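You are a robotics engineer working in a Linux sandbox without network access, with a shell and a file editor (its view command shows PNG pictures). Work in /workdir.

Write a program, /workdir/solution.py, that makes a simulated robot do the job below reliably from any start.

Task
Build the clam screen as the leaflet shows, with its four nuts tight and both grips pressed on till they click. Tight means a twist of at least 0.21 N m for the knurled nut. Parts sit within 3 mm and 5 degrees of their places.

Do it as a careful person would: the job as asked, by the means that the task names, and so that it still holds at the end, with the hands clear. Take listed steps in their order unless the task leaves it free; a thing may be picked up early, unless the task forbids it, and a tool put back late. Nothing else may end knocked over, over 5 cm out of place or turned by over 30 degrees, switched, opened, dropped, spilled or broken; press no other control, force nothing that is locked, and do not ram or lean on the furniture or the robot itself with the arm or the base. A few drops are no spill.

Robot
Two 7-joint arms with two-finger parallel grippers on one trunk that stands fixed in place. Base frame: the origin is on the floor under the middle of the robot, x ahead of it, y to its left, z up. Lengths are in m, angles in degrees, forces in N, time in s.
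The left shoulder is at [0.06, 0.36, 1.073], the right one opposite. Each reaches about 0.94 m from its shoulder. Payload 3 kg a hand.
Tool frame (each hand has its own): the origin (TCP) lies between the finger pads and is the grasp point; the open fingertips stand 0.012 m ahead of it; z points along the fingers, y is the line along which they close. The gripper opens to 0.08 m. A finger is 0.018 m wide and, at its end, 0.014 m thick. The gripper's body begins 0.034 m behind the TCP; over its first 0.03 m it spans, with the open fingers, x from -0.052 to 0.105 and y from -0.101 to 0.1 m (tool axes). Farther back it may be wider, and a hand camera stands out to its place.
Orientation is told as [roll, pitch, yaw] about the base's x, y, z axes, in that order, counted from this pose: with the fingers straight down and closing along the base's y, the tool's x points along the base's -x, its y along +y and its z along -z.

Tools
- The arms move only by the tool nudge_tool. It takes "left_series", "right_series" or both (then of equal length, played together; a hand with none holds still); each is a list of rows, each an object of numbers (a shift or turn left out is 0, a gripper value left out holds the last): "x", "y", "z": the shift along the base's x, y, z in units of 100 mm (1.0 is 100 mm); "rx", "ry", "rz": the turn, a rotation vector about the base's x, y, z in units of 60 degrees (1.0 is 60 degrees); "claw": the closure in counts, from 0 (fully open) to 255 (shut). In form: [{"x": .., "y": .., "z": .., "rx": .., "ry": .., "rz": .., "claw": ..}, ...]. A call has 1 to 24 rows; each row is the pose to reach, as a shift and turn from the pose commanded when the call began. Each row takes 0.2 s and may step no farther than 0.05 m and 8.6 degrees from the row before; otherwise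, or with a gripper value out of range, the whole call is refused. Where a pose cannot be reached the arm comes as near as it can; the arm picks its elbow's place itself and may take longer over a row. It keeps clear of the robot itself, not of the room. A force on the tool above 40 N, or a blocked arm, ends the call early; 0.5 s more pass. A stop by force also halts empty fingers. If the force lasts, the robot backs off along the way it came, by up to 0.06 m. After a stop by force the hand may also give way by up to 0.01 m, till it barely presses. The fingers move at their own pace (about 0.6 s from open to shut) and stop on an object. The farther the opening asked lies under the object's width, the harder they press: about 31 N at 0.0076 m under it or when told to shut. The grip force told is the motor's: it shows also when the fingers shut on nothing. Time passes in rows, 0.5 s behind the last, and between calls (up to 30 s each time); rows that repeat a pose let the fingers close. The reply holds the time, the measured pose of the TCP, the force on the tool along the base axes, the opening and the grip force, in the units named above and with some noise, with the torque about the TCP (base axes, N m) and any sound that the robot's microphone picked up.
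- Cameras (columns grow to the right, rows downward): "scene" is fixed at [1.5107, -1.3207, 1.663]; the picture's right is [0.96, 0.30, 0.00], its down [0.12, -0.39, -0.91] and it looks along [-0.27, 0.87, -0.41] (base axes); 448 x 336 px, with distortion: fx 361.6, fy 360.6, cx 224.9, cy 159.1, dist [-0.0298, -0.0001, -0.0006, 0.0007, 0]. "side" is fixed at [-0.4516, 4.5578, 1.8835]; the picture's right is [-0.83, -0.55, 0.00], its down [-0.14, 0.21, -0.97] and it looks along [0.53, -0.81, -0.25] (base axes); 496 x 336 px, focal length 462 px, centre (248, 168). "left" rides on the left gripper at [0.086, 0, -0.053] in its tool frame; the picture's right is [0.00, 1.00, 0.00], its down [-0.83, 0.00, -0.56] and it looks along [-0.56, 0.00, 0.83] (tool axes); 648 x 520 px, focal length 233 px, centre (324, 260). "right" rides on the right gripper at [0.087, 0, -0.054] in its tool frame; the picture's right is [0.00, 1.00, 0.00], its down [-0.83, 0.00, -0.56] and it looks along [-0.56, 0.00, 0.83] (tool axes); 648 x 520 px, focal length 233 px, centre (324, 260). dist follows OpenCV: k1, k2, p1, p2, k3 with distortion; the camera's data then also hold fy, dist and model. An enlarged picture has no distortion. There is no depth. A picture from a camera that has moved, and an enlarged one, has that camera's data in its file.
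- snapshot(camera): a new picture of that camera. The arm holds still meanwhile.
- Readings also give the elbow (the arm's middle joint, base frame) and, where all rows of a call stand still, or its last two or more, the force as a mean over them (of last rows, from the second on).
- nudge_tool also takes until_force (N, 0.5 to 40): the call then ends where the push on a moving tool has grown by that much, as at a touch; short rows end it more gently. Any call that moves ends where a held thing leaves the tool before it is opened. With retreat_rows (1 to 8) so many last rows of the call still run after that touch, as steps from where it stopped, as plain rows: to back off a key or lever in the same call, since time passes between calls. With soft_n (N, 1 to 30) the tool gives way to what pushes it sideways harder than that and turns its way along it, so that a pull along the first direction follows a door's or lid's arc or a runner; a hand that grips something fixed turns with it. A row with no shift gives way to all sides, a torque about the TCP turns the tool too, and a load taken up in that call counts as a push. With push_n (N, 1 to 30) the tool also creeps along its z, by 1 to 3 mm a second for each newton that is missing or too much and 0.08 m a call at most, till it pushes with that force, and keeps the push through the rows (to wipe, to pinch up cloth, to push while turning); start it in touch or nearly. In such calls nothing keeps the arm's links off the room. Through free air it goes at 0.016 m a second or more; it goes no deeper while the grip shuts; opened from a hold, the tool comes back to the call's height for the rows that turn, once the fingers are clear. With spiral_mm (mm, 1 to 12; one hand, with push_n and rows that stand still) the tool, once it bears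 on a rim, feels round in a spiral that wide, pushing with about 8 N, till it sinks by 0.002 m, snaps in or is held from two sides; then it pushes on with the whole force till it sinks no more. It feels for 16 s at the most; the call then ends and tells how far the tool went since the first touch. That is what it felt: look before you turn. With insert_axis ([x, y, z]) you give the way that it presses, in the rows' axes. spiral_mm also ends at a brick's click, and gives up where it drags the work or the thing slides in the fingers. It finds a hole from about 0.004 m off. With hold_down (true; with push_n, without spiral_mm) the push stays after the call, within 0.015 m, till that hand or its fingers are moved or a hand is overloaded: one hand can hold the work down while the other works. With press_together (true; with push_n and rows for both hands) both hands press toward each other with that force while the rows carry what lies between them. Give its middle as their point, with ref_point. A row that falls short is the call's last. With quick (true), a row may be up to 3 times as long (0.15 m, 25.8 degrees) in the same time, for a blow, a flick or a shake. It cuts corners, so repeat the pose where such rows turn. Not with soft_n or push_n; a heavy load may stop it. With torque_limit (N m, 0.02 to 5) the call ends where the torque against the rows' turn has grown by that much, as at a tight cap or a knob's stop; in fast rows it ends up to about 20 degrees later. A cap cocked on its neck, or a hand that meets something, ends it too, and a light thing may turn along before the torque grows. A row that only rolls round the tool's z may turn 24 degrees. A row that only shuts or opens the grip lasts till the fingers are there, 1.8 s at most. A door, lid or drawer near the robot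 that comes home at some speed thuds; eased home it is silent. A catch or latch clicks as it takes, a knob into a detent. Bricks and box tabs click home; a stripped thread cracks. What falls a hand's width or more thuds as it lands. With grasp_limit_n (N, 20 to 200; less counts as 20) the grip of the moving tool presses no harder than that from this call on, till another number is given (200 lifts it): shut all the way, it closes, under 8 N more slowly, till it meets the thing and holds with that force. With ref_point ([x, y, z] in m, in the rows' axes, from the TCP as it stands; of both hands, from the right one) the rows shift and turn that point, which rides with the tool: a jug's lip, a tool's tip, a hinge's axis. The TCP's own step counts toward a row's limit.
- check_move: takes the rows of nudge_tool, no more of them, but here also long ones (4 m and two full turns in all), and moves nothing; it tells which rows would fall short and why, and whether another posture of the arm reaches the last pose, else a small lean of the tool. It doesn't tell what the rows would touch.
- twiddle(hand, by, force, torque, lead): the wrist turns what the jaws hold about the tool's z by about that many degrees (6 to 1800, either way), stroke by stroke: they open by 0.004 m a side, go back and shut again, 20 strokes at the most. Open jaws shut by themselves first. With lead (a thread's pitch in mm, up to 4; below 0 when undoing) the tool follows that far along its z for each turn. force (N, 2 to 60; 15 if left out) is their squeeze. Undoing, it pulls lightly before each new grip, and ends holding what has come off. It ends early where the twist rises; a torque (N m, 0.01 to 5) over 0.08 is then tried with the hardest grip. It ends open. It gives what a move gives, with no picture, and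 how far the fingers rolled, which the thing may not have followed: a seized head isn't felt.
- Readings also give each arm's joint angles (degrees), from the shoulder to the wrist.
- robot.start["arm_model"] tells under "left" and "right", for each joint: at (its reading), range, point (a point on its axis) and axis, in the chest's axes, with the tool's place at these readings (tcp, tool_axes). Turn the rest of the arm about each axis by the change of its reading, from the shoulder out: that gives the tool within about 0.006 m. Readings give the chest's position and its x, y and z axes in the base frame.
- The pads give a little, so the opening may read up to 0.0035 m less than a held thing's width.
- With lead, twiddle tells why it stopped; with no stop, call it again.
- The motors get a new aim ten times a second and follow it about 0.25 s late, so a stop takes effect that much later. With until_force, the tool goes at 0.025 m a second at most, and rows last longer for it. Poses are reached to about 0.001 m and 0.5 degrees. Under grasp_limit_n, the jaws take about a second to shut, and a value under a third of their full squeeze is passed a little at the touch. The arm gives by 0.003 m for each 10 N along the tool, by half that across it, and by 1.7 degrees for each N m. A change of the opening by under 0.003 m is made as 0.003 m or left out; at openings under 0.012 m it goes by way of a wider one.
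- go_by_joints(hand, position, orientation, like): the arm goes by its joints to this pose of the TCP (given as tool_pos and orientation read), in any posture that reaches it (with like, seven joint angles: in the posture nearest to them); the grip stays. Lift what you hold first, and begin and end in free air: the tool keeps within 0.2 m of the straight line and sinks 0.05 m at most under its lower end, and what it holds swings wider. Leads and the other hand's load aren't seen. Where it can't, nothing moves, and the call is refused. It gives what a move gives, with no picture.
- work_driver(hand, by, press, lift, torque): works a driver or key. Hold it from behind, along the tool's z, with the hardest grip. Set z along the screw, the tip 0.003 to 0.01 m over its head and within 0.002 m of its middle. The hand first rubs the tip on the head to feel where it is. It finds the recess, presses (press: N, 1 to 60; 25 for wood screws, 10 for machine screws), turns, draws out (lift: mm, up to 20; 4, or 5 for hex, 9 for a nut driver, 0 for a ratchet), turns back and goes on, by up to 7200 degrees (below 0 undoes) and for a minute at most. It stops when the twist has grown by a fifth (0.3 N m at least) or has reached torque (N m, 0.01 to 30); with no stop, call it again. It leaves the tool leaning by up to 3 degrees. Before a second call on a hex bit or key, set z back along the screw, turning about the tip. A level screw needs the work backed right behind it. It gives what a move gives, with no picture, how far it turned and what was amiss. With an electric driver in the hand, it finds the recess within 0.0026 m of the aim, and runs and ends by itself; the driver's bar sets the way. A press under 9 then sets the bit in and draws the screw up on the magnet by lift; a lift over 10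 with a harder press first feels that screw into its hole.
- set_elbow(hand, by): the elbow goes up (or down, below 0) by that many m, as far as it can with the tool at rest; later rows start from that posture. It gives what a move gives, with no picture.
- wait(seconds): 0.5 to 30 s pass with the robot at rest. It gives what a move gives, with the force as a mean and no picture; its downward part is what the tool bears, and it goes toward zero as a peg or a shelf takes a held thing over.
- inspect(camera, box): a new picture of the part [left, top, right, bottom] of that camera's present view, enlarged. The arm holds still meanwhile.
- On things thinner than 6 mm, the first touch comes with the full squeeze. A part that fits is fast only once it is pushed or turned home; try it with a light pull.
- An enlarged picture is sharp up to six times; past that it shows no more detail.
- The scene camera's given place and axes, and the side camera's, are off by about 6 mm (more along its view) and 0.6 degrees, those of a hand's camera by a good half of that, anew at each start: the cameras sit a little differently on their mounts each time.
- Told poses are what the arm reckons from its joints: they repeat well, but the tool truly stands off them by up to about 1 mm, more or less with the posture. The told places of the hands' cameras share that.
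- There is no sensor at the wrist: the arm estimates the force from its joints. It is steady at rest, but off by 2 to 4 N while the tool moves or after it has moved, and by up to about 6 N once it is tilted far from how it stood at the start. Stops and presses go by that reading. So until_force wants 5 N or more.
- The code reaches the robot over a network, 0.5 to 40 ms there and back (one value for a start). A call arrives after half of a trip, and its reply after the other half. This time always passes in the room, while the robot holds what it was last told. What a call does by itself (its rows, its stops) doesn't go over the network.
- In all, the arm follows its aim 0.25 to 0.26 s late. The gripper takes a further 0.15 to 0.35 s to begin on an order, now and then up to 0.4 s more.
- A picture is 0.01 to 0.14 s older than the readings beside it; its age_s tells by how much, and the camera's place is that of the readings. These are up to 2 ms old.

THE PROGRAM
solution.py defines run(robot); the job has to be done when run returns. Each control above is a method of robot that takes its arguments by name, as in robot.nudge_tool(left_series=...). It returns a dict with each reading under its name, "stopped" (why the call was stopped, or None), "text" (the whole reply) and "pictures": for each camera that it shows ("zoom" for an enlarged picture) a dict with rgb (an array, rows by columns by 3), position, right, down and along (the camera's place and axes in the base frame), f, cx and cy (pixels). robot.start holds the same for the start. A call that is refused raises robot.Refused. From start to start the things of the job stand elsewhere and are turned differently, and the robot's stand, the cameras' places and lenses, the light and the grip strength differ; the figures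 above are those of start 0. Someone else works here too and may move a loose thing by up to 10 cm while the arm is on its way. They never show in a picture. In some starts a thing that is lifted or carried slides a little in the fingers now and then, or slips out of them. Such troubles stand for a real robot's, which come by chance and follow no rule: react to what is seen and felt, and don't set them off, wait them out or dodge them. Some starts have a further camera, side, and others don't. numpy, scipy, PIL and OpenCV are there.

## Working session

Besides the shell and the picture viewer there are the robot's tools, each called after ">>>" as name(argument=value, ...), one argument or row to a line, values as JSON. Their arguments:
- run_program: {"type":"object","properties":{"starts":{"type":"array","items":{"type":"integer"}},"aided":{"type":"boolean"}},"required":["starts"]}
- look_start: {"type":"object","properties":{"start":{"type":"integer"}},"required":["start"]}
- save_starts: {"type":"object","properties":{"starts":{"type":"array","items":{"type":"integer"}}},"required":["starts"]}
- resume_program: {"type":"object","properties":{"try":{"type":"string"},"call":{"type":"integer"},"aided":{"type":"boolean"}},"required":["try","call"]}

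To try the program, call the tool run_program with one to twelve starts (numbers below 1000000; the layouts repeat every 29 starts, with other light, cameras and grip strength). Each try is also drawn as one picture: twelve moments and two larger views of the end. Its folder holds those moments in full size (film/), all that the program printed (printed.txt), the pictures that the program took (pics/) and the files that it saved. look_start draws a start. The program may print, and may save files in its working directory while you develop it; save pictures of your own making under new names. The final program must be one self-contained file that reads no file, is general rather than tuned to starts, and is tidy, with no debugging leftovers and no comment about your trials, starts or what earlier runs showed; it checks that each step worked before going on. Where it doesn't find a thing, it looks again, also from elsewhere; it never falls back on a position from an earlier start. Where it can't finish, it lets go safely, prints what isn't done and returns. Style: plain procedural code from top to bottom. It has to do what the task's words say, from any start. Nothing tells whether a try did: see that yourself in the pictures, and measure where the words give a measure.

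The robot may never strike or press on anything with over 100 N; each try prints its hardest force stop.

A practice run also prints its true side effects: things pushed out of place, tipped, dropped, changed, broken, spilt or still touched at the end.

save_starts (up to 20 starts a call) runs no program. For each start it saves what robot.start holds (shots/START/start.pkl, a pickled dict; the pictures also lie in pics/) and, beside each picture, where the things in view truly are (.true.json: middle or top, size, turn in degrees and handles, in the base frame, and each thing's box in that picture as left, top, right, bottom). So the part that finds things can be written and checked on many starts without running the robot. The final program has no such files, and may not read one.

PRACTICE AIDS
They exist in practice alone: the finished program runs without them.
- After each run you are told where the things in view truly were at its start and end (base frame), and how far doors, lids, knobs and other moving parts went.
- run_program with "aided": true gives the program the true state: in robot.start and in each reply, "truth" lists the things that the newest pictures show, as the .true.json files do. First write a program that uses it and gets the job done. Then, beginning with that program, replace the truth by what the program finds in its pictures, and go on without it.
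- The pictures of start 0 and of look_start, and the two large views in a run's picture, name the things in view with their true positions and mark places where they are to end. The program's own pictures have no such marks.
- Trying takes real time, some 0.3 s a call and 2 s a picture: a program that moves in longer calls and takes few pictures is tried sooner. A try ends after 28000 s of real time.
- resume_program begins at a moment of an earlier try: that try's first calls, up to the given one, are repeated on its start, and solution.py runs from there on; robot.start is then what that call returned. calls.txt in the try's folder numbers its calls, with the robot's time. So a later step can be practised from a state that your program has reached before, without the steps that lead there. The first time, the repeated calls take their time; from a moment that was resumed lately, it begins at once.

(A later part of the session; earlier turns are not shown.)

View /workdir/v/a.png

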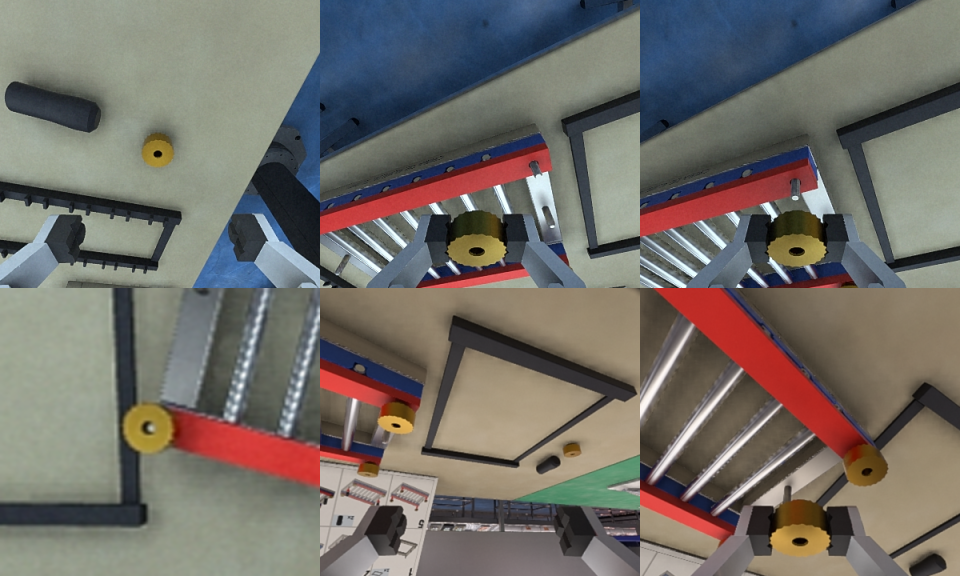

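```bash
cd /workdir; wc -l src/*.py; cat src/00_head.py src/10_arm.py
```

```text
   39 src/00_head.py
  202 src/10_arm.py
   76 src/20_see.py
  140 src/30_chart.py
  134 src/40_fit.py
  209 src/50_find.py
  285 src/60_plan.py
  319 src/70_handle.py
  261 src/80_build.py
   91 src/90_run.py
 1756 total
"""Builds the clam screen: notched strips, bars, clamp strips, nuts and grips, in that order."""
import math

import cv2
import numpy as np
from scipy import ndimage
from scipy.optimize import least_squares
from scipy.spatial.distance import cdist
from scipy.spatial.transform import Rotation

SIDE = {'left': 1, 'right': -1}
UP = np.array([0., 0., 1.])
TABLE = 0.720

# Length, width and height of the parts as they lie. A part's x runs along it, a grip's towards its bore.
# 'tipped' is a notched strip on its side, with the notches towards its y.
# A nut that has fallen comes to rest in one of three ways, with its top tilted towards its x by TILT.
FALLEN = ('leaning', 'on edge', 'upturned')
TILT = {'nut': 0, 'leaning': 41, 'on edge': 90, 'upturned': 180}
SIZE = {'frame': (0.300, 0.194, 0.020), 'blue': (0.296, 0.022, 0.016), 'tipped': (0.296, 0.016, 0.022),
        'red': (0.296, 0.022, 0.009), 'bar': (0.192, 0.012, 0.012), 'grip': (0.060, 0.025, 0.025), 'nut': (0.028, 0.028, 0.018),
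        'leaning': (0.030, 0.028, 0.022), 'on edge': (0.018, 0.028, 0.028), 'upturned': (0.028, 0.028, 0.018)}
MATERIAL = {'frame': 'steel', 'blue': 'blue', 'tipped': 'blue', 'red': 'red', 'bar': 'steel', 'nut': 'brass', 'grip': 'dark'}
NAME = {'blue': 'notched strip', 'tipped': 'notched strip', 'bar': 'bar', 'red': 'clamp strip', 'grip': 'grip',
        **dict.fromkeys(TILT, 'nut')}
NEEDED = {'blue': 2, 'bar': 7, 'red': 2, 'nut': 4, 'grip': 2}
TIGHT = 0.21

# Posts of the frame, from its middle: place, radius and height of the tip.
STUDS = [(u, v, 0.003, 0.049) for v in (-0.085, 0.085) for u in (0.135, -0.135)]
PEGS = [(u, 0., 0.004, 0.032) for u in (0.138, -0.138)]

S = {}


class Trouble(Exception):
    """A step did not go as planned."""


# ---------------------------------------------------------------- geometry

def turn(vector):
    return Rotation.from_rotvec(vector).as_matrix()


def spin(yaw):
    return turn(UP * math.radians(yaw))


def heading(vector):
    return math.degrees(math.atan2(vector[1], vector[0]))


def towards(yaw):
    return spin(yaw)[:, 0]


def wrap(angle, period=360):
    return (angle + period / 2) % period - period / 2


def unit(vector):
    return vector / np.linalg.norm(vector, axis=-1, keepdims=True)


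def angle_between(axes, other):
    return np.degrees(np.arccos(np.clip(((axes * other).sum((-2, -1)) - 1) / 2, -1, 1)))


def at_height(point, z):
    return np.array([point[0], point[1], z])


def tool(side, pitch=0., roll=0.):
    """Tool axes with the camera towards the heading `side`; pitch lifts the camera, roll leans sideways."""
    return (spin(side) @ turn([math.radians(roll), 0, 0]) @ turn([0, -math.radians(pitch), 0])
            @ np.diag([1., -1., -1.]))


def bearing(hand, point):
    return heading([point[0] - 0.06, point[1] - 0.36 * SIDE[hand]])


def split(hand, point, axes):
    """Lean vector and camera heading of a pose, the heading unwrapped within the wrist's range."""
    normal = np.cross(-UP, axes[:, 2])
    size = np.linalg.norm(normal)
    lean = normal / max(size, 1e-9) * math.atan2(size, -axes[2, 2])
    middle = bearing(hand, point) + 135 * SIDE[hand]
    return lean, middle + wrap(heading((turn(-lean) @ axes)[:, 0]) - middle)


# ---------------------------------------------------------------- arm model

def forward(hand, joints):
    start = S['robot'].start
    model = start['arm_model'][hand]
    axes = np.tile(np.eye(3), (len(joints), 1, 1))
    shift = np.tile(start['chest position'], (len(joints), 1))
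    lines, points = [], []
    for j in range(7):
        line, point = unit(np.array(model['axis'][j])), np.array(model['point'][j])
        lines.append(axes @ line)
        points.append(axes @ point + shift)
        axes = axes @ turn(np.radians(joints[:, j] - model['at'][j])[:, None] * line)
        shift = points[-1] - axes @ point
    tcp = axes @ np.array(model['tcp']) + shift
    lines, points = np.stack(lines, 2), np.stack(points, 2)
    jacobian = np.concatenate([np.cross(lines, tcp[:, :, None] - points, axis=1), 0.2 * lines], 1)
    return tcp, axes @ np.array(model['tool_axes']).T, jacobian


def postures(hand, poses):
    """Joint angles for each pose, and the degrees left to the nearest limit (negative: out of reach)."""
    goal, goal_axes = np.array([p for p, _ in poses]), np.array([r for _, r in poses])
    low, high = np.array(S['robot'].start['arm_model'][hand]['range'], float).T
    low[3] = 30
    rest = np.array([[-bearing(hand, p) * SIDE[hand], 25, 0, 105, 0, 45,
                      (split(hand, p, r)[1] - bearing(hand, p)) * SIDE[hand] - 180] for p, r in poses])
    joints = rest.copy()
    for i in range(60):
        tcp, axes, jacobian = forward(hand, joints)
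        twist = Rotation.from_matrix(goal_axes @ axes.transpose(0, 2, 1)).as_rotvec()
        error = np.concatenate([goal - tcp, 0.2 * twist], 1)
        back = jacobian.transpose(0, 2, 1)
        inverse = back @ np.linalg.inv(jacobian @ back + 4e-4 * np.eye(6))
        inward = np.clip(low + 25 - joints, 0, None) - np.clip(joints - high + 25, 0, None)
        pull = np.radians((rest - joints) * [0, 0, 0.1, 0, 0.03, 0, 0] + 0.3 * inward)[:, :, None] * (i < 45)
        step = np.degrees(inverse @ (error[:, :, None] - jacobian @ pull) + pull)[:, :, 0]
        joints = np.clip(joints + step / np.maximum(1, np.abs(step).max(1, keepdims=True) / 12), low, high)
    miss = np.linalg.norm(error, axis=1)
    return joints, np.where(miss < 0.001, np.minimum(joints - low, high - joints).min(1), -1000 * miss)


# ---------------------------------------------------------------- motion

def act(name, **arguments):
    reply = getattr(S['robot'], name)(**arguments)
    if 'left_tool_pos' in reply:
        S['reading'] = reply
        S['sounds'] += ' '.join(line for line in reply['text'].splitlines() if line.startswith('heard'))
    watch(name, reply)  #D
    return reply


def reading(hand, name):
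    return np.array(S['reading'][hand + '_' + name])


def pose(hand):
    axes = Rotation.from_euler('xyz', reading(hand, 'orientation'), degrees=True).as_matrix() @ tool(180)
    return reading(hand, 'tool_pos') - UP * S['sag'][hand], axes


def claw_for(width):
    return float(np.clip(255 * (1 - width / 0.08), 0, 255))


def play(series, width=None, **options):
    """Runs each hand through its poses, one a row; returns the reply of the last call."""
    for first in range(0, max(map(len, series.values())), 20):
        rows = {}
        for hand, poses in series.items():
            origin, start = S['aim'][hand]
            steps = [[*(point - origin) * 10, *Rotation.from_matrix(axes @ start.T).as_rotvec(degrees=True) / 60]
                     + ([] if width is None else [claw_for(width)]) for point, axes in poses[first:first + 20]]
            rows[hand + '_series'] = [dict(zip(('x', 'y', 'z', 'rx', 'ry', 'rz', 'claw'), map(float, s))) for s in steps]
        reply = act('nudge_tool', **rows, **options)
        short = 'out of reach' in reply['text']
        yielded = reply['stopped'] or short or 'push_n' in options or 'soft_n' in options
        for hand, poses in series.items():
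            S['aim'][hand] = pose(hand) if yielded else poses[first:first + 20][-1]
        if short:
            raise Trouble('an arm fell short')
        if reply['stopped']:
            break
    return reply


def path(hand, start, goal, step):
    (origin, origin_axes), (point, axes) = start, goal
    lean0, side0 = split(hand, origin, origin_axes)
    lean1, side1 = split(hand, point, axes)
    angle = abs(side1 - side0) + np.degrees(np.linalg.norm(lean1 - lean0))
    count = max(1, math.ceil(max(np.linalg.norm(point - origin) / step, angle / 8.4)))
    return [(origin + (point - origin) * t, turn(lean0 + (lean1 - lean0) * t) @ tool(side0 + (side1 - side0) * t))
            for t in np.arange(1, count + 1) / count]


def advance(hand, point=None, axes=None, width=None, step=0.04, **options):
    """Straight move; returns why it stopped early, or None."""
    point = S['aim'][hand][0] if point is None else np.array(point, float)
    poses = path(hand, S['aim'][hand], (point, S['aim'][hand][1] if axes is None else axes), step)
    return play({hand: poses + poses[-1:]}, width, **options)['stopped']


def move(hand, *goal, **options):
    stopped = advance(hand, *goal, **options)
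    if stopped:
        raise Trouble(stopped)


def settle(hand):
    """In free air, makes up for what pushes and stops have left between the hand and its aim."""
    goal, measured = S['aim'][hand], pose(hand)
    if np.linalg.norm(measured[0] - goal[0]) > 0.0018 or angle_between(measured[1], goal[1]) > 0.8:
        note('settle', hand, ((measured[0] - goal[0]) * 1000).round(1), angle_between(measured[1], goal[1]))  #D
        S['aim'][hand] = measured
        move(hand, *goal)


def unwind(hand):
    """Turns the open hand about its fingers till the last joint is well inside its range."""
    point, axes = S['aim'][hand]
    joint = reading(hand, 'joint angles')[6]
    excess = (joint - np.clip(joint, -135, 45)) * SIDE[hand]
    if abs(excess) > 1:
        play({hand: [(point, axes @ spin(yaw)) for yaw in np.linspace(0, excess, 6)[1:]]})


def set_jaws(hand, width):
    """Opens or shuts the fingers, once more if a force halts them; returns the opening reached."""
    for _ in range(2):
        if not play({hand: [S['aim'][hand]] * 4}, width)['stopped']:
            break
    return float(reading(hand, 'gripper_width'))


def repose(hand, point, axes):
    """Goes to a pose in free air by the joints, into the model's own posture."""
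    joints = postures(hand, [(point, axes)])[0][0]
    angles = Rotation.from_matrix(axes @ tool(180).T).as_euler('xyz', degrees=True)
    try:
        act('go_by_joints', hand=hand, position=(point + UP * S['sag'][hand]).tolist(), orientation=angles.tolist(),
            like=joints.tolist())
    except S['robot'].Refused:
        return False
    S['aim'][hand] = pose(hand)
    return True
```

```bash
cd /workdir; cat src/80_build.py src/90_run.py
```

```text
# ---------------------------------------------------------------- building

def make_seats():
    """The places of all parts in the order of the leaflet, in the frame's own axes."""
    seats = [make_part('blue', 0, v, 0.018, 0) for v in (-0.085, 0.085)]
    seats += [make_part('bar', 0.033 * i, 0, 0.022, 90) for i in range(-3, 4)]
    seats += [make_part('red', 0, v, 0.0305, 0) for v in (-0.085, 0.085)]
    seats += [make_part('nut', u, v, 0.044, 0) for u, v, _, _ in STUDS]
    seats += [dict(kind='grip', at=np.array([u, v, 0.040]), axes=turn([0, math.pi / 2, 0])) for u, v, _, _ in PEGS]
    return [dict(seat, filled=False, fast=seat['kind'] not in ('nut', 'grip')) for seat in seats]


def seat_goal(seat, yaw, rise=0.):
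    """The seat in the room, with its part turned and raised."""
    goal = on_frame(seat)
    return dict(goal, at=goal['at'] + UP * rise, axes=spin(yaw) @ goal['axes'], yaw=yaw)


def plan_part(seat):
    """The easiest (cost, hold, goal, hand, part) for filling a seat."""
    kind = seat['kind']
    goals = [seat_goal(seat, yaw, 0.008 * (kind == 'grip')) for yaw in range(0, 360, 20 if kind in ('nut', 'grip') else 180)]
    plans = [(np.inf, None, None, None, None)]
    for part in loose(kind):
        top = heights(things(but=part))
        for hand in SIDE:
            if reach_from(hand, part['at']) < 0.95:
                ways = ways_to_take(hand, part, True)[:24 if kind == 'nut' else 150]
                plans.append((*best_way(hand, ways, goals, top), hand, part))
    return min(plans, key=lambda plan: plan[0])


def sight_held(hand, view):
    """Notes where a held strip or nut really sits in the fingers, and masks the held part in the view."""
    check_hold(hand)
    hold, (point, axes) = S['hold'][hand], view['tool']
    if hold['kind'] in ('blue', 'red'):
        part = fit([view], carried(hand), 0.008, (0.01, 6), strip_rims(hold['kind']), 0.003)
        note('held', brief(part), 'shift', ((part['at'] - carried(hand)['at']) @ axes * 1000).round(2), Rotation.from_matrix(axes.T @ part['axes'] @ carried(hand)['axes'].T @ axes).as_rotvec(degrees=True).round(2))  #D
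        if part['seen'] > 0.45:
            S['hold'][hand] = dict(hold, at=(part['at'] - point) @ axes, axes=axes.T @ part['axes'])
    elif hold['kind'] == 'nut':
        depths = np.arange(0, 0.03, 0.0005)
        probes = point + np.array([[(0.0125, y, z) for z in depths] for y in (-0.0055, 0.0055)]) @ axes.T
        middle = depths[(sample(view, layer(view, ('brass',)), probes).max(0) > 0.5).argmin()] - 0.0035
        note('nut depth %.1f' % (middle * 1000))  #D
        if middle > hold['at'][2] + 0.0025:
            S['hold'][hand] = dict(hold, at=at_height(hold['at'], middle))
    note('carried', hold['kind'], errors(carried(hand)), 'w', reading(hand, 'gripper_width'), reading(hand, 'grasp_force'))  #D
    view['hidden'] = [corners(carried(hand))]


def sight_frame(views):
    before = make_frame(place_of(S['frame']))
    frame = fit(views, before, 0.005, (0.00002, 0.01), frame_rims(), 0.0015)
    note('frame', brief(frame), errors(frame), (frame['doubt'][[0, 1, 5]] * 1000).round(2))  #D
    if frame['seen'] < 0.35 or apart(frame, before) > 0.008:
        raise Trouble('the frame is not where it was seen')
    S['frame'] = frame


def hover(hand, goal):
    """Goes to the pose over the frame that goal() gives, measuring the frame and any held part on the way."""
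    point, axes = goal()
    strip = bool(S['hold'][hand]) and S['hold'][hand]['kind'] in ('blue', 'red')
    back = at_height(axes[:, 0] * 0.04 * strip - axes[:, 2] * 0.05, 0.02)
    sides = sorted([unit(at_height(axes[:, 1], 0)) * sign * 0.045 for sign in (1, -1)],
                   key=lambda side: np.linalg.norm(point + side - S['frame']['at']))
    offsets = [back + side for side in sides] + [UP * 0.02 + side for side in sides] + [UP * 0.02]
    within = postures(hand, [(point + offset, axes) for offset in offsets])[1] > 4
    views = []
    for offset in (offsets[within.argmax() if within.any() else -1], 0):
        point, axes = goal()
        travel(hand, point + offset, axes)
        views.append(dict(look(hand), hidden=[]))
        if S['hold'][hand]:
            sight_held(hand, views[-1])
        views[-1]['hidden'] += [corners(on_frame(seat)) for seat in built('nut', 'grip')]
    sight_frame(views)
    move(hand, *goal())


def circle_down(hand, point, axes, depth, radius):
    """Sinks in small circles, a strip swinging its far end too, so that the held part finds its post or notch."""
    hold = S['hold'][hand]
    strip = hold['kind'] in ('blue', 'red')
    pivot = axes @ max(placed(hold, [(0.135, 0, 0), (-0.135, 0, 0)]), key=lambda hole: hole[0]) * strip
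    poses = []
    for i in range(1, 25):
        swing = spin(0.55 * math.sin(i * math.pi / 6) * strip)
        poses.append((point + pivot - swing @ pivot + towards(45 * i) * radius - UP * depth * i / 24, swing @ axes))
    return play({hand: poses}, until_force=13)['stopped']


def put_in(hand, seat, yaw):
    """Lowers the held part into its seat, a nut as far as its thread and a grip part of the way, and lets go."""
    def pose_over(rise):
        return tool_pose(seat_goal(seat, yaw, rise), S['hold'][hand])

    # Heights over the seat: where the part meets its stud, notch or peg, how far it is lowered, and how far it must get.
    entry, end, enough = {'blue': (0.039, -0.001, 0.003), 'red': (0.023, -0.001, 0.003), 'bar': (0.010, 0, 0.003),
                          'nut': (0.014, 0.004, 0.0095), 'grip': (0.023, 0.008, 0.013)}[seat['kind']]
    clear = 0.795 - corners(on_frame(seat))[:, 2].min()
    S['tried'].append((hand, *pose_over(0)))
    for radius in (0.0008, 0.0013, 0.0018):
        hover(hand, lambda: pose_over(clear))
        if not advance(hand, *pose_over(entry + 0.001), step=0.005, until_force=12):
            show(hand, 'entry')  #D
            circle_down(hand, *pose_over(entry + 0.001), 0.007, radius)
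            note('felt %.1f' % ((pose(hand)[0][2] - pose_over(0)[0][2]) * 1000), reading(hand, 'contact_force'), bool(S['reading']['stopped']))  #D
            advance(hand, *pose_over(end), step=0.003, until_force=8)
        note('down %.1f' % ((pose(hand)[0][2] - pose_over(0)[0][2]) * 1000), reading(hand, 'contact_force'), bool(S['reading']['stopped']))  #D
        check_hold(hand)
        if pose(hand)[0][2] - pose_over(0)[0][2] < enough:
            break
        move(hand, at_height(pose(hand)[0], pose_over(clear + 0.02)[0][2]), step=0.005)
    else:
        raise Trouble('a %s does not go into its seat' % NAME[seat['kind']])
    seat['filled'] = True
    S['tried'] = []
    if seat['kind'] == 'nut' and S['hold'][hand]['at'][2] < 0.007:
        S['hold'][hand] = None
        screw_down(hand, seat)
    elif seat['kind'] in ('nut', 'grip'):
        let_go(hand, 0.02)
    else:
        let_go(hand, 0.007)
        seat['filled'] = is_seated([look(hand)], seat)
        if not seat['filled']:
            raise Trouble('a %s is not seen in its seat' % NAME[seat['kind']])


def draw_rack(hand):
    """Where bars lie beyond reach, draws their rack a little nearer by the bar that the hand has just gripped."""
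    farthest = max([reach_from(hand, bar['at']) for bar in loose('bar')], default=0)
    if farthest < 0.852 or S['rack drawn'] or len(loose('bar')) < 2:
        return
    S['rack drawn'] = True
    start = carried(hand)['at']
    shift = towards(bearing(hand, start)) * -min(farthest - 0.83, 0.042)
    move(hand, S['aim'][hand][0] + shift, step=0.003, until_force=20)
    show(hand, 'drawn')  #D
    for part in loose('bar') + [S['origin'][hand]]:
        part['at'] = part['at'] + shift
    move(hand, S['aim'][hand][0] + towards(bearing(hand, start)) * 0.001)


def fill(seat):
    """Brings a part to its seat or, where none can be brought as things lie, makes that possible."""
    cost, hold, goal, hand, part = plan_part(seat)
    kind = seat['kind']
    if hand:
        note('plan', cost, hand, brief(part), brief(goal), np.degrees(split(hand, *tool_pose(part, hold))[0]).round())  #D
        if take(hand, part, hold):
            if kind == 'bar':
                draw_rack(hand)
            lift(hand)
            put_in(hand, seat, goal['yaw'])
    elif not loose(kind):
        raise Trouble('a %s is not in sight' % NAME[kind])
    elif not bring_frame():
        user = min(SIDE, key=lambda hand: reach_from(hand, on_frame(seat)['at']))
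        parts = sorted(loose(kind), key=lambda part: reach_from(user, part['at'])) if kind in ('nut', 'grip') else []
        if not any(shift_part(part, [user], footprint(S['frame'], 0.03)) for part in parts):
            raise Trouble('the hands cannot get at a %s' % NAME[kind])


def right_nut(nut):
    """Takes a fallen nut one step nearer to standing upright or, seeing no way to, looks at it more closely."""
    hands = sorted(SIDE, key=lambda hand: reach_from(hand, nut['at']))
    if not shift_part(nut, hands, footprint(S['frame'], 0.03)):
        axes = tool(bearing(hands[0], nut['at']) + 30 * SIDE[hands[0]], 25)
        nut.update(refit(close_views(hands[0], nut, nut['at'], axes), nut))


# ---------------------------------------------------------------- making fast

def reach_for(seat, rise, width):
    """Brings the handier hand, pointing down, over a nut or grip on the frame; returns the hand."""
    point = on_frame(seat)['at'] + UP * rise
    top = heights(S['loose'] + [S['frame']] + [on_frame(other) for other in built() if other is not seat])
    options = []
    for hand in SIDE:
        poses = [(point, tool(bearing(hand, point) + side * SIDE[hand])) for side in range(45, 240, 15)]
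        options += [(cost + reach_from(hand, point), hand, axes) for cost, (_, axes) in zip(strain(hand, poses, top, width), poses)]
    cost, hand, axes = min(options, key=lambda option: option[0])
    if not np.isfinite(cost):
        raise Trouble('the hands cannot get at a %s on the frame' % NAME[seat['kind']])
    travel(hand, point + UP * 0.07, axes, width)
    S['tried'].append((hand, point, axes))
    hover(hand, lambda: (on_frame(seat)['at'] + UP * (rise + 0.05), axes))
    return hand


def screw_down(hand, seat):
    """Runs down and tightens the nut between the fingers."""
    lowest = on_frame(seat)['at'][2] + 0.005
    for _ in range(7):
        snug = act('twiddle', hand=hand, by=1800, lead=1.0, torque=TIGHT)['stopped']
        S['aim'][hand] = pose(hand)
        show(hand, 'twiddle')  #D
        if reading(hand, 'gripper_width') < 0.03:
            seat['filled'] = False
            raise Trouble('a nut is not on its stud')
        unwind(hand)
        if pose(hand)[0][2] < lowest:
            snug = True
            move(hand, at_height(pose(hand)[0], lowest + 0.001))
        if snug and tighten(hand, seat):
            seat['fast'] = True
            move(hand, S['aim'][hand][0] + UP * 0.04, step=0.02)
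            return
    raise Trouble('a nut does not get tight')


def tighten(hand, seat):
    """Turns a snug nut on with the hardest grip till the pads slip; tells whether the twist is then a tight nut's."""
    point = S['aim'][hand][0]
    start = tool(bearing(hand, point) + 135 * SIDE[hand] + 30)
    felt = []
    for limit in [{}] * 4 + [dict(torque_limit=TIGHT)] * 3:
        move(hand, point, start, 0.042)
        if abs(set_jaws(hand, 0) - SIZE['nut'][0]) > 0.004:
            seat['filled'] = False
            raise Trouble('a nut is not on its stud')
        force = reading(hand, 'grasp_force')  #D
        felt.append(bool(play({hand: [(point, spin(-8 * i) @ start) for i in range(1, 7)]}, **limit)['stopped']))
        set_jaws(hand, 0.042)
    look(hand); note('twists', force, felt, [t['yaw'] for t in _T['truth'] if t['name'] == 'knurled nut' and np.linalg.norm(t['centre'] - point) < 0.02])  #D
    return sum(felt[4:]) >= 2


def press_home(seat):
    """Presses the grip that stands on its peg with the fingertips till it clicks."""
    hand = reach_for(seat, 0.045, 0)
    head = on_frame(seat)['at'] + UP * 0.044
    move(hand, head + UP * 0.028, step=0.01, until_force=12)
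    touched = advance(hand, head - UP * 0.006, step=0.003, until_force=6)
    note('touch %.1f' % ((pose(hand)[0][2] - head[2]) * 1000), touched, S['sounds'][-60:])  #D
    seat['filled'] = bool(touched)
    for push in (24, 30, 30) if touched else ():
        play({hand: [S['aim'][hand]] * 12}, push_n=push)
        note('pressed %.1f' % ((pose(hand)[0][2] - head[2]) * 1000), reading(hand, 'contact_force'))  #D
        seat['fast'] = S['sounds'].count('snap') > sum(other['fast'] for other in built('grip'))
        if seat['fast']:
            break
    move(hand, head + UP * 0.04, step=0.02)
    settle(hand)
    if not seat['fast']:
        raise Trouble('a grip does not click home')


def fasten(seat):
    if seat['kind'] == 'grip':
        press_home(seat)
    else:
        hand = reach_for(seat, 0.009, 0.042)
        move(hand, on_frame(seat)['at'] + UP * 0.009, step=0.005, until_force=9)
        screw_down(hand, seat)


# ---------------------------------------------------------------- the job

def get_ready():
    """Raises the hands, learns the table and calibrates the hands' cameras."""
    together({hand: home(hand) for hand in SIDE}, 0.045, 0.08)
    views = survey_views()
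    for view in views[::2]:
        learn_table(view)
    S['top'] = table_top(views)
    marks = [at_height(nut['at'], 0.738) for nut in find_nuts(views, S['top'] > 0) if nut['seen'] > 0.3]
    if not marks:
        raise Trouble('no nut is in sight')
    for hand in reversed(SIDE):
        calibrate(hand, np.array(marks))
    views = [mounted(view) for view in views]
    S['top'] = table_top(views)
    take_stock(views)


def free_hands():
    """Puts back what a hand still holds, and takes the hands out of the work."""
    for hand in SIDE:
        S['aim'][hand] = pose(hand)
    act('wait', seconds=1)
    for hand in SIDE:
        if S['hold'][hand] and reading(hand, 'gripper_width') > 0.002:
            set_down(hand, S['origin'][hand])
        S['hold'][hand] = None
        if pose(hand)[0][2] < 0.82:
            let_go(hand, 0.007)
        unwind(hand)
    for hand in SIDE:
        park(hand)


def build():
    """Takes the leaflet's next step until none is left."""
    idle = 0
    while next_seat():
        seat, count = next_seat(), len(built())
        if seat['filled']:
            fasten(seat)
            continue
        if not built():
            bring_frame()
        if loose('tipped'):
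            stand_up(loose('tipped')[0])
        elif loose(*FALLEN):
            right_nut(loose(*FALLEN)[0])
        else:
            fill(seat)
        idle = idle + 1 if len(built()) == count else 0
        if idle > 8:
            raise Trouble('the work does not advance')
        if not idle and len(built(seat['kind'])) == NEEDED[seat['kind']]: checkpoint(seat['kind'])  #D


def run(robot):
    S.update(robot=robot, reading=robot.start, sounds='', usual={}, seats=make_seats(), loose=[], tried=[], origin={},
             ground=np.full(GRID.shape[:2], TABLE), mount={hand: np.zeros(6) for hand in SIDE},
             sag=dict.fromkeys(SIDE, 0.), hold=dict.fromkeys(SIDE))
    S['rack drawn'] = False
    S['aim'] = {hand: pose(hand) for hand in SIDE}
    work()


def work():
    setbacks = []
    while next_seat() and setbacks.count(len(built())) < 6:
        try:
            if 'frame' in S:
                free_hands()
                take_stock(survey_views((0, -0.03, -0.055, 0.03)[len(setbacks) % 4]))
            else:
                get_ready()
            checkpoint('stock%d' % len(setbacks))  #D
            build()
        except (Trouble, S['robot'].Refused) as trouble:
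            note('TROUBLE', trouble, where())  #D
            print('Looking again:', str(trouble)[:70])
            setbacks.append(len(built()))
    for _ in range(3):
        try:
            free_hands()
            break
        except (Trouble, S['robot'].Refused) as trouble:
            print('The hands are not clear yet:', trouble)
    left = [NAME[seat['kind']] for seat in S['seats'] if not (seat['filled'] and seat['fast'])]
    print('Not in place or not fast: %s.' % ', '.join(left) if left else 'The screen is built.')
```

```bash
cd /workdir; cat src/60_plan.py
```

```text
# ---------------------------------------------------------------- room for the hands

def lattice(*spans, step):
    return np.stack(np.meshgrid(*[np.linspace(a, b, 1 + math.ceil((b - a) / step)) for a, b in spans]), -1).reshape(-1, 3)


def stamp(top, points):
    np.maximum.at(top, cell_of(points), points[:, 2])


def solid(part):
    points = lattice(*[(-size / 2, size / 2) for size in SIZE[part['kind']]], step=0.0016)
    if part['kind'] == 'nut':
        points = points[np.hypot(points[:, 0], points[:, 1]) < 0.0141]
    if part['kind'] == 'frame':
        points = points[(np.abs(points[:, 0]) > 0.126) | (np.abs(points[:, 1]) > 0.073)]
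        points = np.concatenate([points] + [lattice((u - r, u + r), (v - r, v + r), (z, z), step=0.0016)
                                            for u, v, r, z in STUDS + PEGS])
    return placed(part, points)


def heights(parts):
    top = S['ground'].copy()
    for part in parts:
        stamp(top, solid(part))
    return top


def things(but=None):
    return [part for part in S['loose'] if part is not but] + [S['frame']] + [on_frame(seat) for seat in built()]


def finger_points(width):
    return np.array([(x, sign * (width / 2 + t * thickness), z) for x in (-0.009, -0.003, 0.003, 0.009) for sign in (1, -1)
                     for z, thickness in ((0.012, 0.014), (0.002, 0.015), (-0.008, 0.018), (-0.02, 0.024), (-0.03, 0.028))
                     for t in (0, 0.25, 0.5, 0.75, 1)])


BODY = np.concatenate([
    lattice((-0.021, 0.021), (-0.101, 0.101), (-0.034, -0.034), step=0.008),
    lattice((-0.032, 0.032), (-0.103, 0.103), (-0.055, -0.055), step=0.008),
    lattice((0.08, 0.095), (-0.017, 0.017), (-0.048, -0.048), step=0.008),
    lattice((0.035, 0.105), (-0.017, 0.017), (-0.062, -0.062), step=0.008),
    lattice((0.113, 0.113), (-0.017, 0.017), (-0.09, -0.076), step=0.008),
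    lattice((-0.052, -0.03), (-0.03, 0.03), (-0.09, -0.043), step=0.008),
    [(*towards(a)[:2] * radius, z) for a in range(0, 360, 10) for radius, z in ((0.048, -0.11), (0.06, -0.15), (0.09, -0.2), (0.08, -0.25))]])


def room(top, poses, width):
    """Height by which the hand clears everything in each pose, less the margins wanted."""
    points, axes = np.array([p for p, _ in poses]), np.array([r for _, r in poses])
    least = []
    for shape, spread, margin in ((finger_points(width), 3, 0.0012), (BODY, 7, 0.005)):
        hand = points[:, None] + shape @ axes.transpose(0, 2, 1)
        least.append((hand[..., 2] - ndimage.maximum_filter(top, spread)[cell_of(hand)]).min(1) - margin)
    return np.minimum(*least)


def strain(hand, poses, top, width):
    """Cost of each pose: infinite where the hand doesn't fit or reach, small where it does with ease and hasn't failed."""
    cost = np.full(len(poses), np.inf)
    free = np.flatnonzero(room(top, poses, width) > 0)
    if len(free):
        slack = postures(hand, [poses[i] for i in free])[1]
        cost[free] = np.where(slack > 1, (np.maximum(25 - slack, 0) / 12) ** 2 + ramp(slack, 60, 0) / 4, np.inf)
    points, axes = np.array([p for p, _ in poses]), np.array([r for _, r in poses])
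    for _, point, tried in [entry for entry in S['tried'] if entry[0] == hand]:
        cost += 2 * ramp(np.linalg.norm(points - point, axis=1), 0.016, 0.006) * ramp(angle_between(axes, tried), 40, 0)
    return cost


def reach_from(hand, points):
    return np.hypot(points[..., 0] - 0.06, points[..., 1] - 0.36 * SIDE[hand])


# ---------------------------------------------------------------- where the frame goes

def frame_points(places, local):
    """World points of the frame's local points, for each place (x, y, yaw)."""
    cos, sin = np.cos(np.radians(places[..., 2:])), np.sin(np.radians(places[..., 2:]))
    u, v = np.asarray(local).T[:2]
    return np.stack([places[..., :1] + cos * u - sin * v, places[..., 1:2] + sin * u + cos * v], -1)


def stretch(places):
    """The longest reach that building on the frame asks of an arm there."""
    studs = frame_points(places, STUDS)
    strips = reach_from('left', frame_points(places, [(u, v) for v in (-0.085, 0.085) for u in (-0.06, 0.06)]))
    bars = reach_from('right', frame_points(places, [(-0.099, 0), (0.099, 0)])) - 0.03
    return np.max([np.minimum(reach_from('left', studs), reach_from('right', studs)).max(-1),
                   strips.reshape(-1, 2, 2).min(-1).max(-1), bars.max(-1)], 0)


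def movable(part):
    return part['kind'] in ('grip', *TILT) and not part.get('stuck')


def plan_slide():
    """The best straight slide of the frame: its places along the way, or None if none helps."""
    start = place_of(S['frame'])
    fixed = heights([part for part in S['loose'] if not movable(part)]) > TABLE + 0.001
    gap = ndimage.distance_transform_edt(~fixed) * CELL
    outline = lattice((-0.15, 0.15), (-0.097, 0.097), (0, 0), step=0.008)
    outline = outline[(np.abs(outline[:, 0]) > 0.149) | (np.abs(outline[:, 1]) > 0.096)]
    places = np.stack(np.meshgrid(np.arange(0.58, 0.9, 0.005), np.arange(-0.25, 0.2, 0.01), start[2] + np.arange(-100, 101, 2.5)),
                      -1).reshape(-1, 3)
    places = places[stretch(places) < min(stretch(start[None])[0] - 0.005, 0.83)]
    cells = cell_of(frame_points(places, outline))
    clear, inland = gap[cells].min(1), S['top'][cells].min(1)
    cost = (np.maximum(stretch(places), 0.745) + 0.02 * np.hypot(*(places - start)[:, :2].T)
            + 0.00005 * np.abs(places[:, 2] - start[2]) + 0.3 * np.maximum(0.025 - clear, 0) + 0.3 * np.maximum(0.012 - inland, 0))
    for part in filter(movable, S['loose']):
        cost += 0.002 * (np.linalg.norm(frame_points(places, outline[::3]) - part['at'][:2], axis=-1).min(1) < 0.04)
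    cost[(clear < 0.008) | (inland <= 0)] = np.inf
    tight = min(gap[cell_of(frame_points(start, outline))].min() - 0.002, 0.008)
    for i in np.argsort(cost)[:np.isfinite(cost).sum()]:
        way = np.linspace(start, places[i], 25)
        if gap[cell_of(frame_points(way, outline))].min() >= tight:
            return way
    return None


def hand_cloud(point, axes):
    arm = [(0, 0, -z) for z in (0.2, 0.25, 0.3)]
    return point + np.concatenate([BODY[::5], arm]) @ axes.T


def plan_drag(first, last):
    """Poses at which the two hands take a post each, and hold it at the end, to slide the frame between two places."""
    frames = [make_frame(place) for place in (first, last)]
    tops = [heights(S['loose'] + [frame] + [on_frame(seat, frame) for seat in built()]) for frame in frames]
    options = {}
    for hand in SIDE:
        options[hand] = []
        for u, v, _, tip in STUDS + PEGS:
            ends = [placed(frame, (u, v, tip - (0.008 if built() or not v else 0.018))) for frame in frames]
            ahead = bearing(hand, ends[0])
            grips = [(tool(ahead + side * SIDE[hand], pitch), abs(pitch) / 100)
                     for side in range(0, 241, 30) for pitch in (-20, 0, 15, 30, 42)]
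            cost = np.array([extra for _, extra in grips])
            for end, top in zip(ends, tops):
                near = np.linalg.norm(GRID[..., :2] - end[:2], axis=-1) < 0.009
                cost += strain(hand, [(end, axes) for axes, _ in grips], np.where(near, TABLE, top), 0.024)
            options[hand] += [(c, ends, axes) for c, (axes, _) in zip(cost, grips) if np.isfinite(c)]
    pairs = [(left[0] + right[0] + 10 * max(0.27 - np.linalg.norm(left[1][0] - right[1][0]), 0), left[1:], right[1:])
             for left in options['left'] for right in options['right']
             if np.linalg.norm(left[1][0] - right[1][0]) > 0.15 and all(left[1][i][1] > right[1][i][1] + 0.1 for i in (0, 1))]
    for _, left, right in sorted(pairs, key=lambda pair: pair[0]):
        if all(cdist(hand_cloud(left[0][i], left[1]), hand_cloud(right[0][i], right[1])).min() > 0.07 for i in (0, 1)):
            return dict(left=left, right=right)
    return None


# ---------------------------------------------------------------- how to hold a part

def make_hold(kind, along, side, pitch, roll, tip, opening, cost):
    """A way to hold a part: its place in the tool's frame, with the fingertips `tip` above its middle and `along` to the camera's side.

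    A round part may be taken with the hand turned about it; `level` gives its axes with that turn taken out.
    """
    axes = tool(side, pitch, roll)
    rise = tip + 0.012 * math.cos(math.radians(pitch)) + 0.009 * abs(math.sin(math.radians(pitch)))
    tcp = along * towards(side) - rise * tool(side, 0, roll)[:, 2]
    square = {'nut': side, 'upturned': 180 * (pitch > 0)}.get(kind, side - wrap(side, 90))
    width = SIZE[kind][int(square % 180 != 90)]
    return dict(kind=kind, at=-axes.T @ tcp, axes=axes.T, level=tool(square, pitch).T, width=width, opening=width + opening,
                cost=cost + (0.014 - opening) * 100)


def levelled(hold):
    return dict(hold, axes=hold['level'])


def holds_for(kind, building):
    """The ways to hold a part for building it in, or for only moving it."""
    if kind == 'nut' and building:
        rows = [(0, side, 0, 0, -0.0065, 0) for side in range(0, 360, 15)]
    elif kind == 'nut':
        rows = [(along, side, pitch, 0, -0.0065, abs(pitch) / 60 + abs(along) * 250)
                for along in (-0.004, 0, 0.004) for side in range(0, 360, 10) for pitch in (-15, 0, 20, 35, 45)]
    elif kind == 'upturned':
        rows = [(along, side, pitch, 0, -0.0065, 3 * (-30 < pitch < 48) + abs(along) * 250)
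                for along in (-0.004, 0, 0.004) for side in range(0, 360, 10) for pitch in (-30, -15, 0, 20, 35, 48)]
    elif kind in FALLEN:
        rows = [(along + 0.006 * towards(side)[0], side + askew, pitch, 0, 0.0025 - rest_height(kind),
                 3 * ((side, pitch) not in ((0, -30), (180, 48))) + abs(askew) / 8 + abs(along) * 500)
                for along in (-0.004, 0, 0.004) for side in range(0, 360, 90 if kind == 'on edge' else 180)
                for askew in range(-24, 25, 8) for pitch in (-30, -15, 0, 20, 35, 48)]
    elif kind == 'grip' and building:
        rows = [(0.011, 180, pitch, roll, -0.009, abs(pitch + 25) / 10 + abs(roll) / 10)
                for pitch in (-30, -25, -18) for roll in (-12, 0, 12)]
    elif kind == 'grip':
        rows = [(0, side, pitch, roll, -0.008, abs(pitch) / 60 + abs(roll) / 20 + (side % 180 > 0))
                for side in (0, 90, 180, 270) for pitch in (-20, 0, 20, 35, 45) for roll in ((0,) if side % 180 else (-18, 0, 18))]
    elif kind == 'tipped':
        rows = [(along, side, pitch, 0, tip, abs(pitch) / 25 + abs(along) * 20 + tip * 100) for side in (0, 180)
                for along in (-0.0825, -0.05, -0.0165, 0.0165, 0.05, 0.0825) for pitch in (-8, 0, 8) for tip in (0.004, 0.006)]
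    elif kind == 'bar':
        rows = [(along, side, pitch, roll, tip, abs(pitch) / 20 + abs(roll) / 15 + abs(along - 0.008) * 40 + (tip + 0.006) * 200)
                for along in (-0.015, 0, 0.008, 0.02) for side in (0, 180) for pitch in (-12, 0, 15)
                for roll in (-23, -18, -10, 0, 10, 18, 23) for tip in (-0.006, -0.004)]
    else:
        tip = -0.006 if kind == 'blue' else -0.003
        rows = [(along, side, pitch, 0, tip + less, abs(pitch) / 25 + cost + less * 1000) for side in (0, 180)
                for along, cost in ((0.1, 3), (0.0825, 0.8), (0.066, 0.3), (0.05, 0), (0.0165, 2), (-0.0165, 3), (-0.05, 4))
                for pitch in (-22, -15, -8, 0, 10, 20, 30, 40) for less in (0, 0.002)]
    return [make_hold(kind, *row[:5], opening, row[5]) for row in rows for opening in (0.014, 0.007)]


def tool_pose(part, hold):
    axes = part['axes'] @ hold['axes'].T
    return part['at'] - axes @ hold['at'], axes


def carried(hand):
    point, axes = pose(hand)
    return dict(S['hold'][hand], at=point + axes @ S['hold'][hand]['at'], axes=axes @ S['hold'][hand]['axes'])


def ways_to_take(hand, part, building):
    """The holds with which the hand gets at the part where it lies, each with its whole cost, best first."""
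    top = heights(things(but=part))
    holds = holds_for(part['kind'], building)
    ways = []
    for opening in set(hold['opening'] for hold in holds):
        some = [hold for hold in holds if hold['opening'] == opening]
        poses = [tool_pose(part, hold) for hold in some]
        cost = strain(hand, poses, top, opening) + 3 * reach_from(hand, part['at'])
        ways += [dict(hold, cost=hold['cost'] + c) for hold, c in zip(some, cost) if np.isfinite(c)]
    return sorted(ways, key=lambda hold: hold['cost'])


def best_way(hand, holds, goals, top):
    """The cheapest (cost, hold, goal) that sets a part down at one of the goals."""
    pairs = [(hold, goal) for hold in holds for goal in goals]
    if not pairs:
        return np.inf, None, None
    poses = [tool_pose(dict(goal, at=goal['at'] + UP * 0.003), levelled(hold)) for hold, goal in pairs]
    cost = strain(hand, poses, top, holds[0]['width'] + 0.006) + [hold['cost'] + goal.get('cost', 0) for hold, goal in pairs]
    return cost.min(), *pairs[cost.argmin()]


def free_spots(part, user, top, keep_out):
    """Places on the table for a small part, handy for the arm that will take it next, each with its cost."""
    radius = max(SIZE[part['kind']]) / 2
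    gap = ndimage.distance_transform_edt(~((top > TABLE + 0.001) | keep_out | footprint(part, 0))) * CELL - radius
    inland = S['top'] - radius - 0.03 * (part['kind'] in FALLEN)
    reach = reach_from(user, GRID)
    cost = (100 * np.maximum(0.035 - gap, 0) + 50 * np.maximum(0.03 - inland, 0) + 30 * np.maximum(reach - 0.72, 0)
            + 10 * np.maximum(0.56 - reach, 0) + 2 * np.linalg.norm(GRID[..., :2] - part['at'][:2], axis=-1))
    cost[(gap < 0.008) | (inland < 0.008) | (reach > 0.78)] = np.inf
    spots = []
    while len(spots) < 14 and np.isfinite(cost.min()):
        cell = np.unravel_index(cost.argmin(), cost.shape)
        spots.append((GRID[cell], cost[cell]))
        cost[np.linalg.norm(GRID - GRID[cell], axis=-1) < 0.05] = np.inf
    return spots


def shift_goals(part, user, top, keep_out):
    """Poses in which to set a small part down, each with its cost and with how the part will lie `after` that.

    A fallen nut is best tipped back as far as a hand can lean: an upturned one then stands on edge, any other upright.
    """
    kind = part['kind']
    if kind == 'grip':
        turns = [(yaw, 0, min(abs(yaw), 100) / 50) for yaw in (0, 30, -30, 60, -60, 90, -90, 135, -135, 180)]
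    else:
        turns = [(yaw, tipped, 0 if tipped else 8) for yaw in range(0, 360, 45) for tipped in {0, min(TILT[kind], 78)}]
    goals = []
    for spot, cost in free_spots(part, user, top, keep_out):
        for yaw, tipped, extra in turns:
            lie = kind if not tipped else 'on edge' if kind == 'upturned' else 'nut'
            after = make_part(lie, *spot[:2], TABLE + rest_height(lie), bearing(user, spot) + yaw)
            goals.append(dict(kind=kind, at=at_height(spot, TABLE + rest_height(kind, tipped)), after=after, cost=cost + extra,
                              axes=after['axes'] @ turn([0, -math.radians(tipped), 0])))
    for lie in {goal['after']['kind'] for goal in goals} & {'grip', 'on edge'}:
        some = [goal for goal in goals if goal['after']['kind'] == lie]
        hold = min(holds_for(lie, True), key=lambda hold: hold['cost'])
        poses = [tool_pose(goal['after'], hold) for goal in some]
        for goal, cost in zip(some, strain(user, poses, ndimage.maximum_filter(top, 5), hold['opening'])):
            goal['cost'] += min(cost, 5)
    return goals
```

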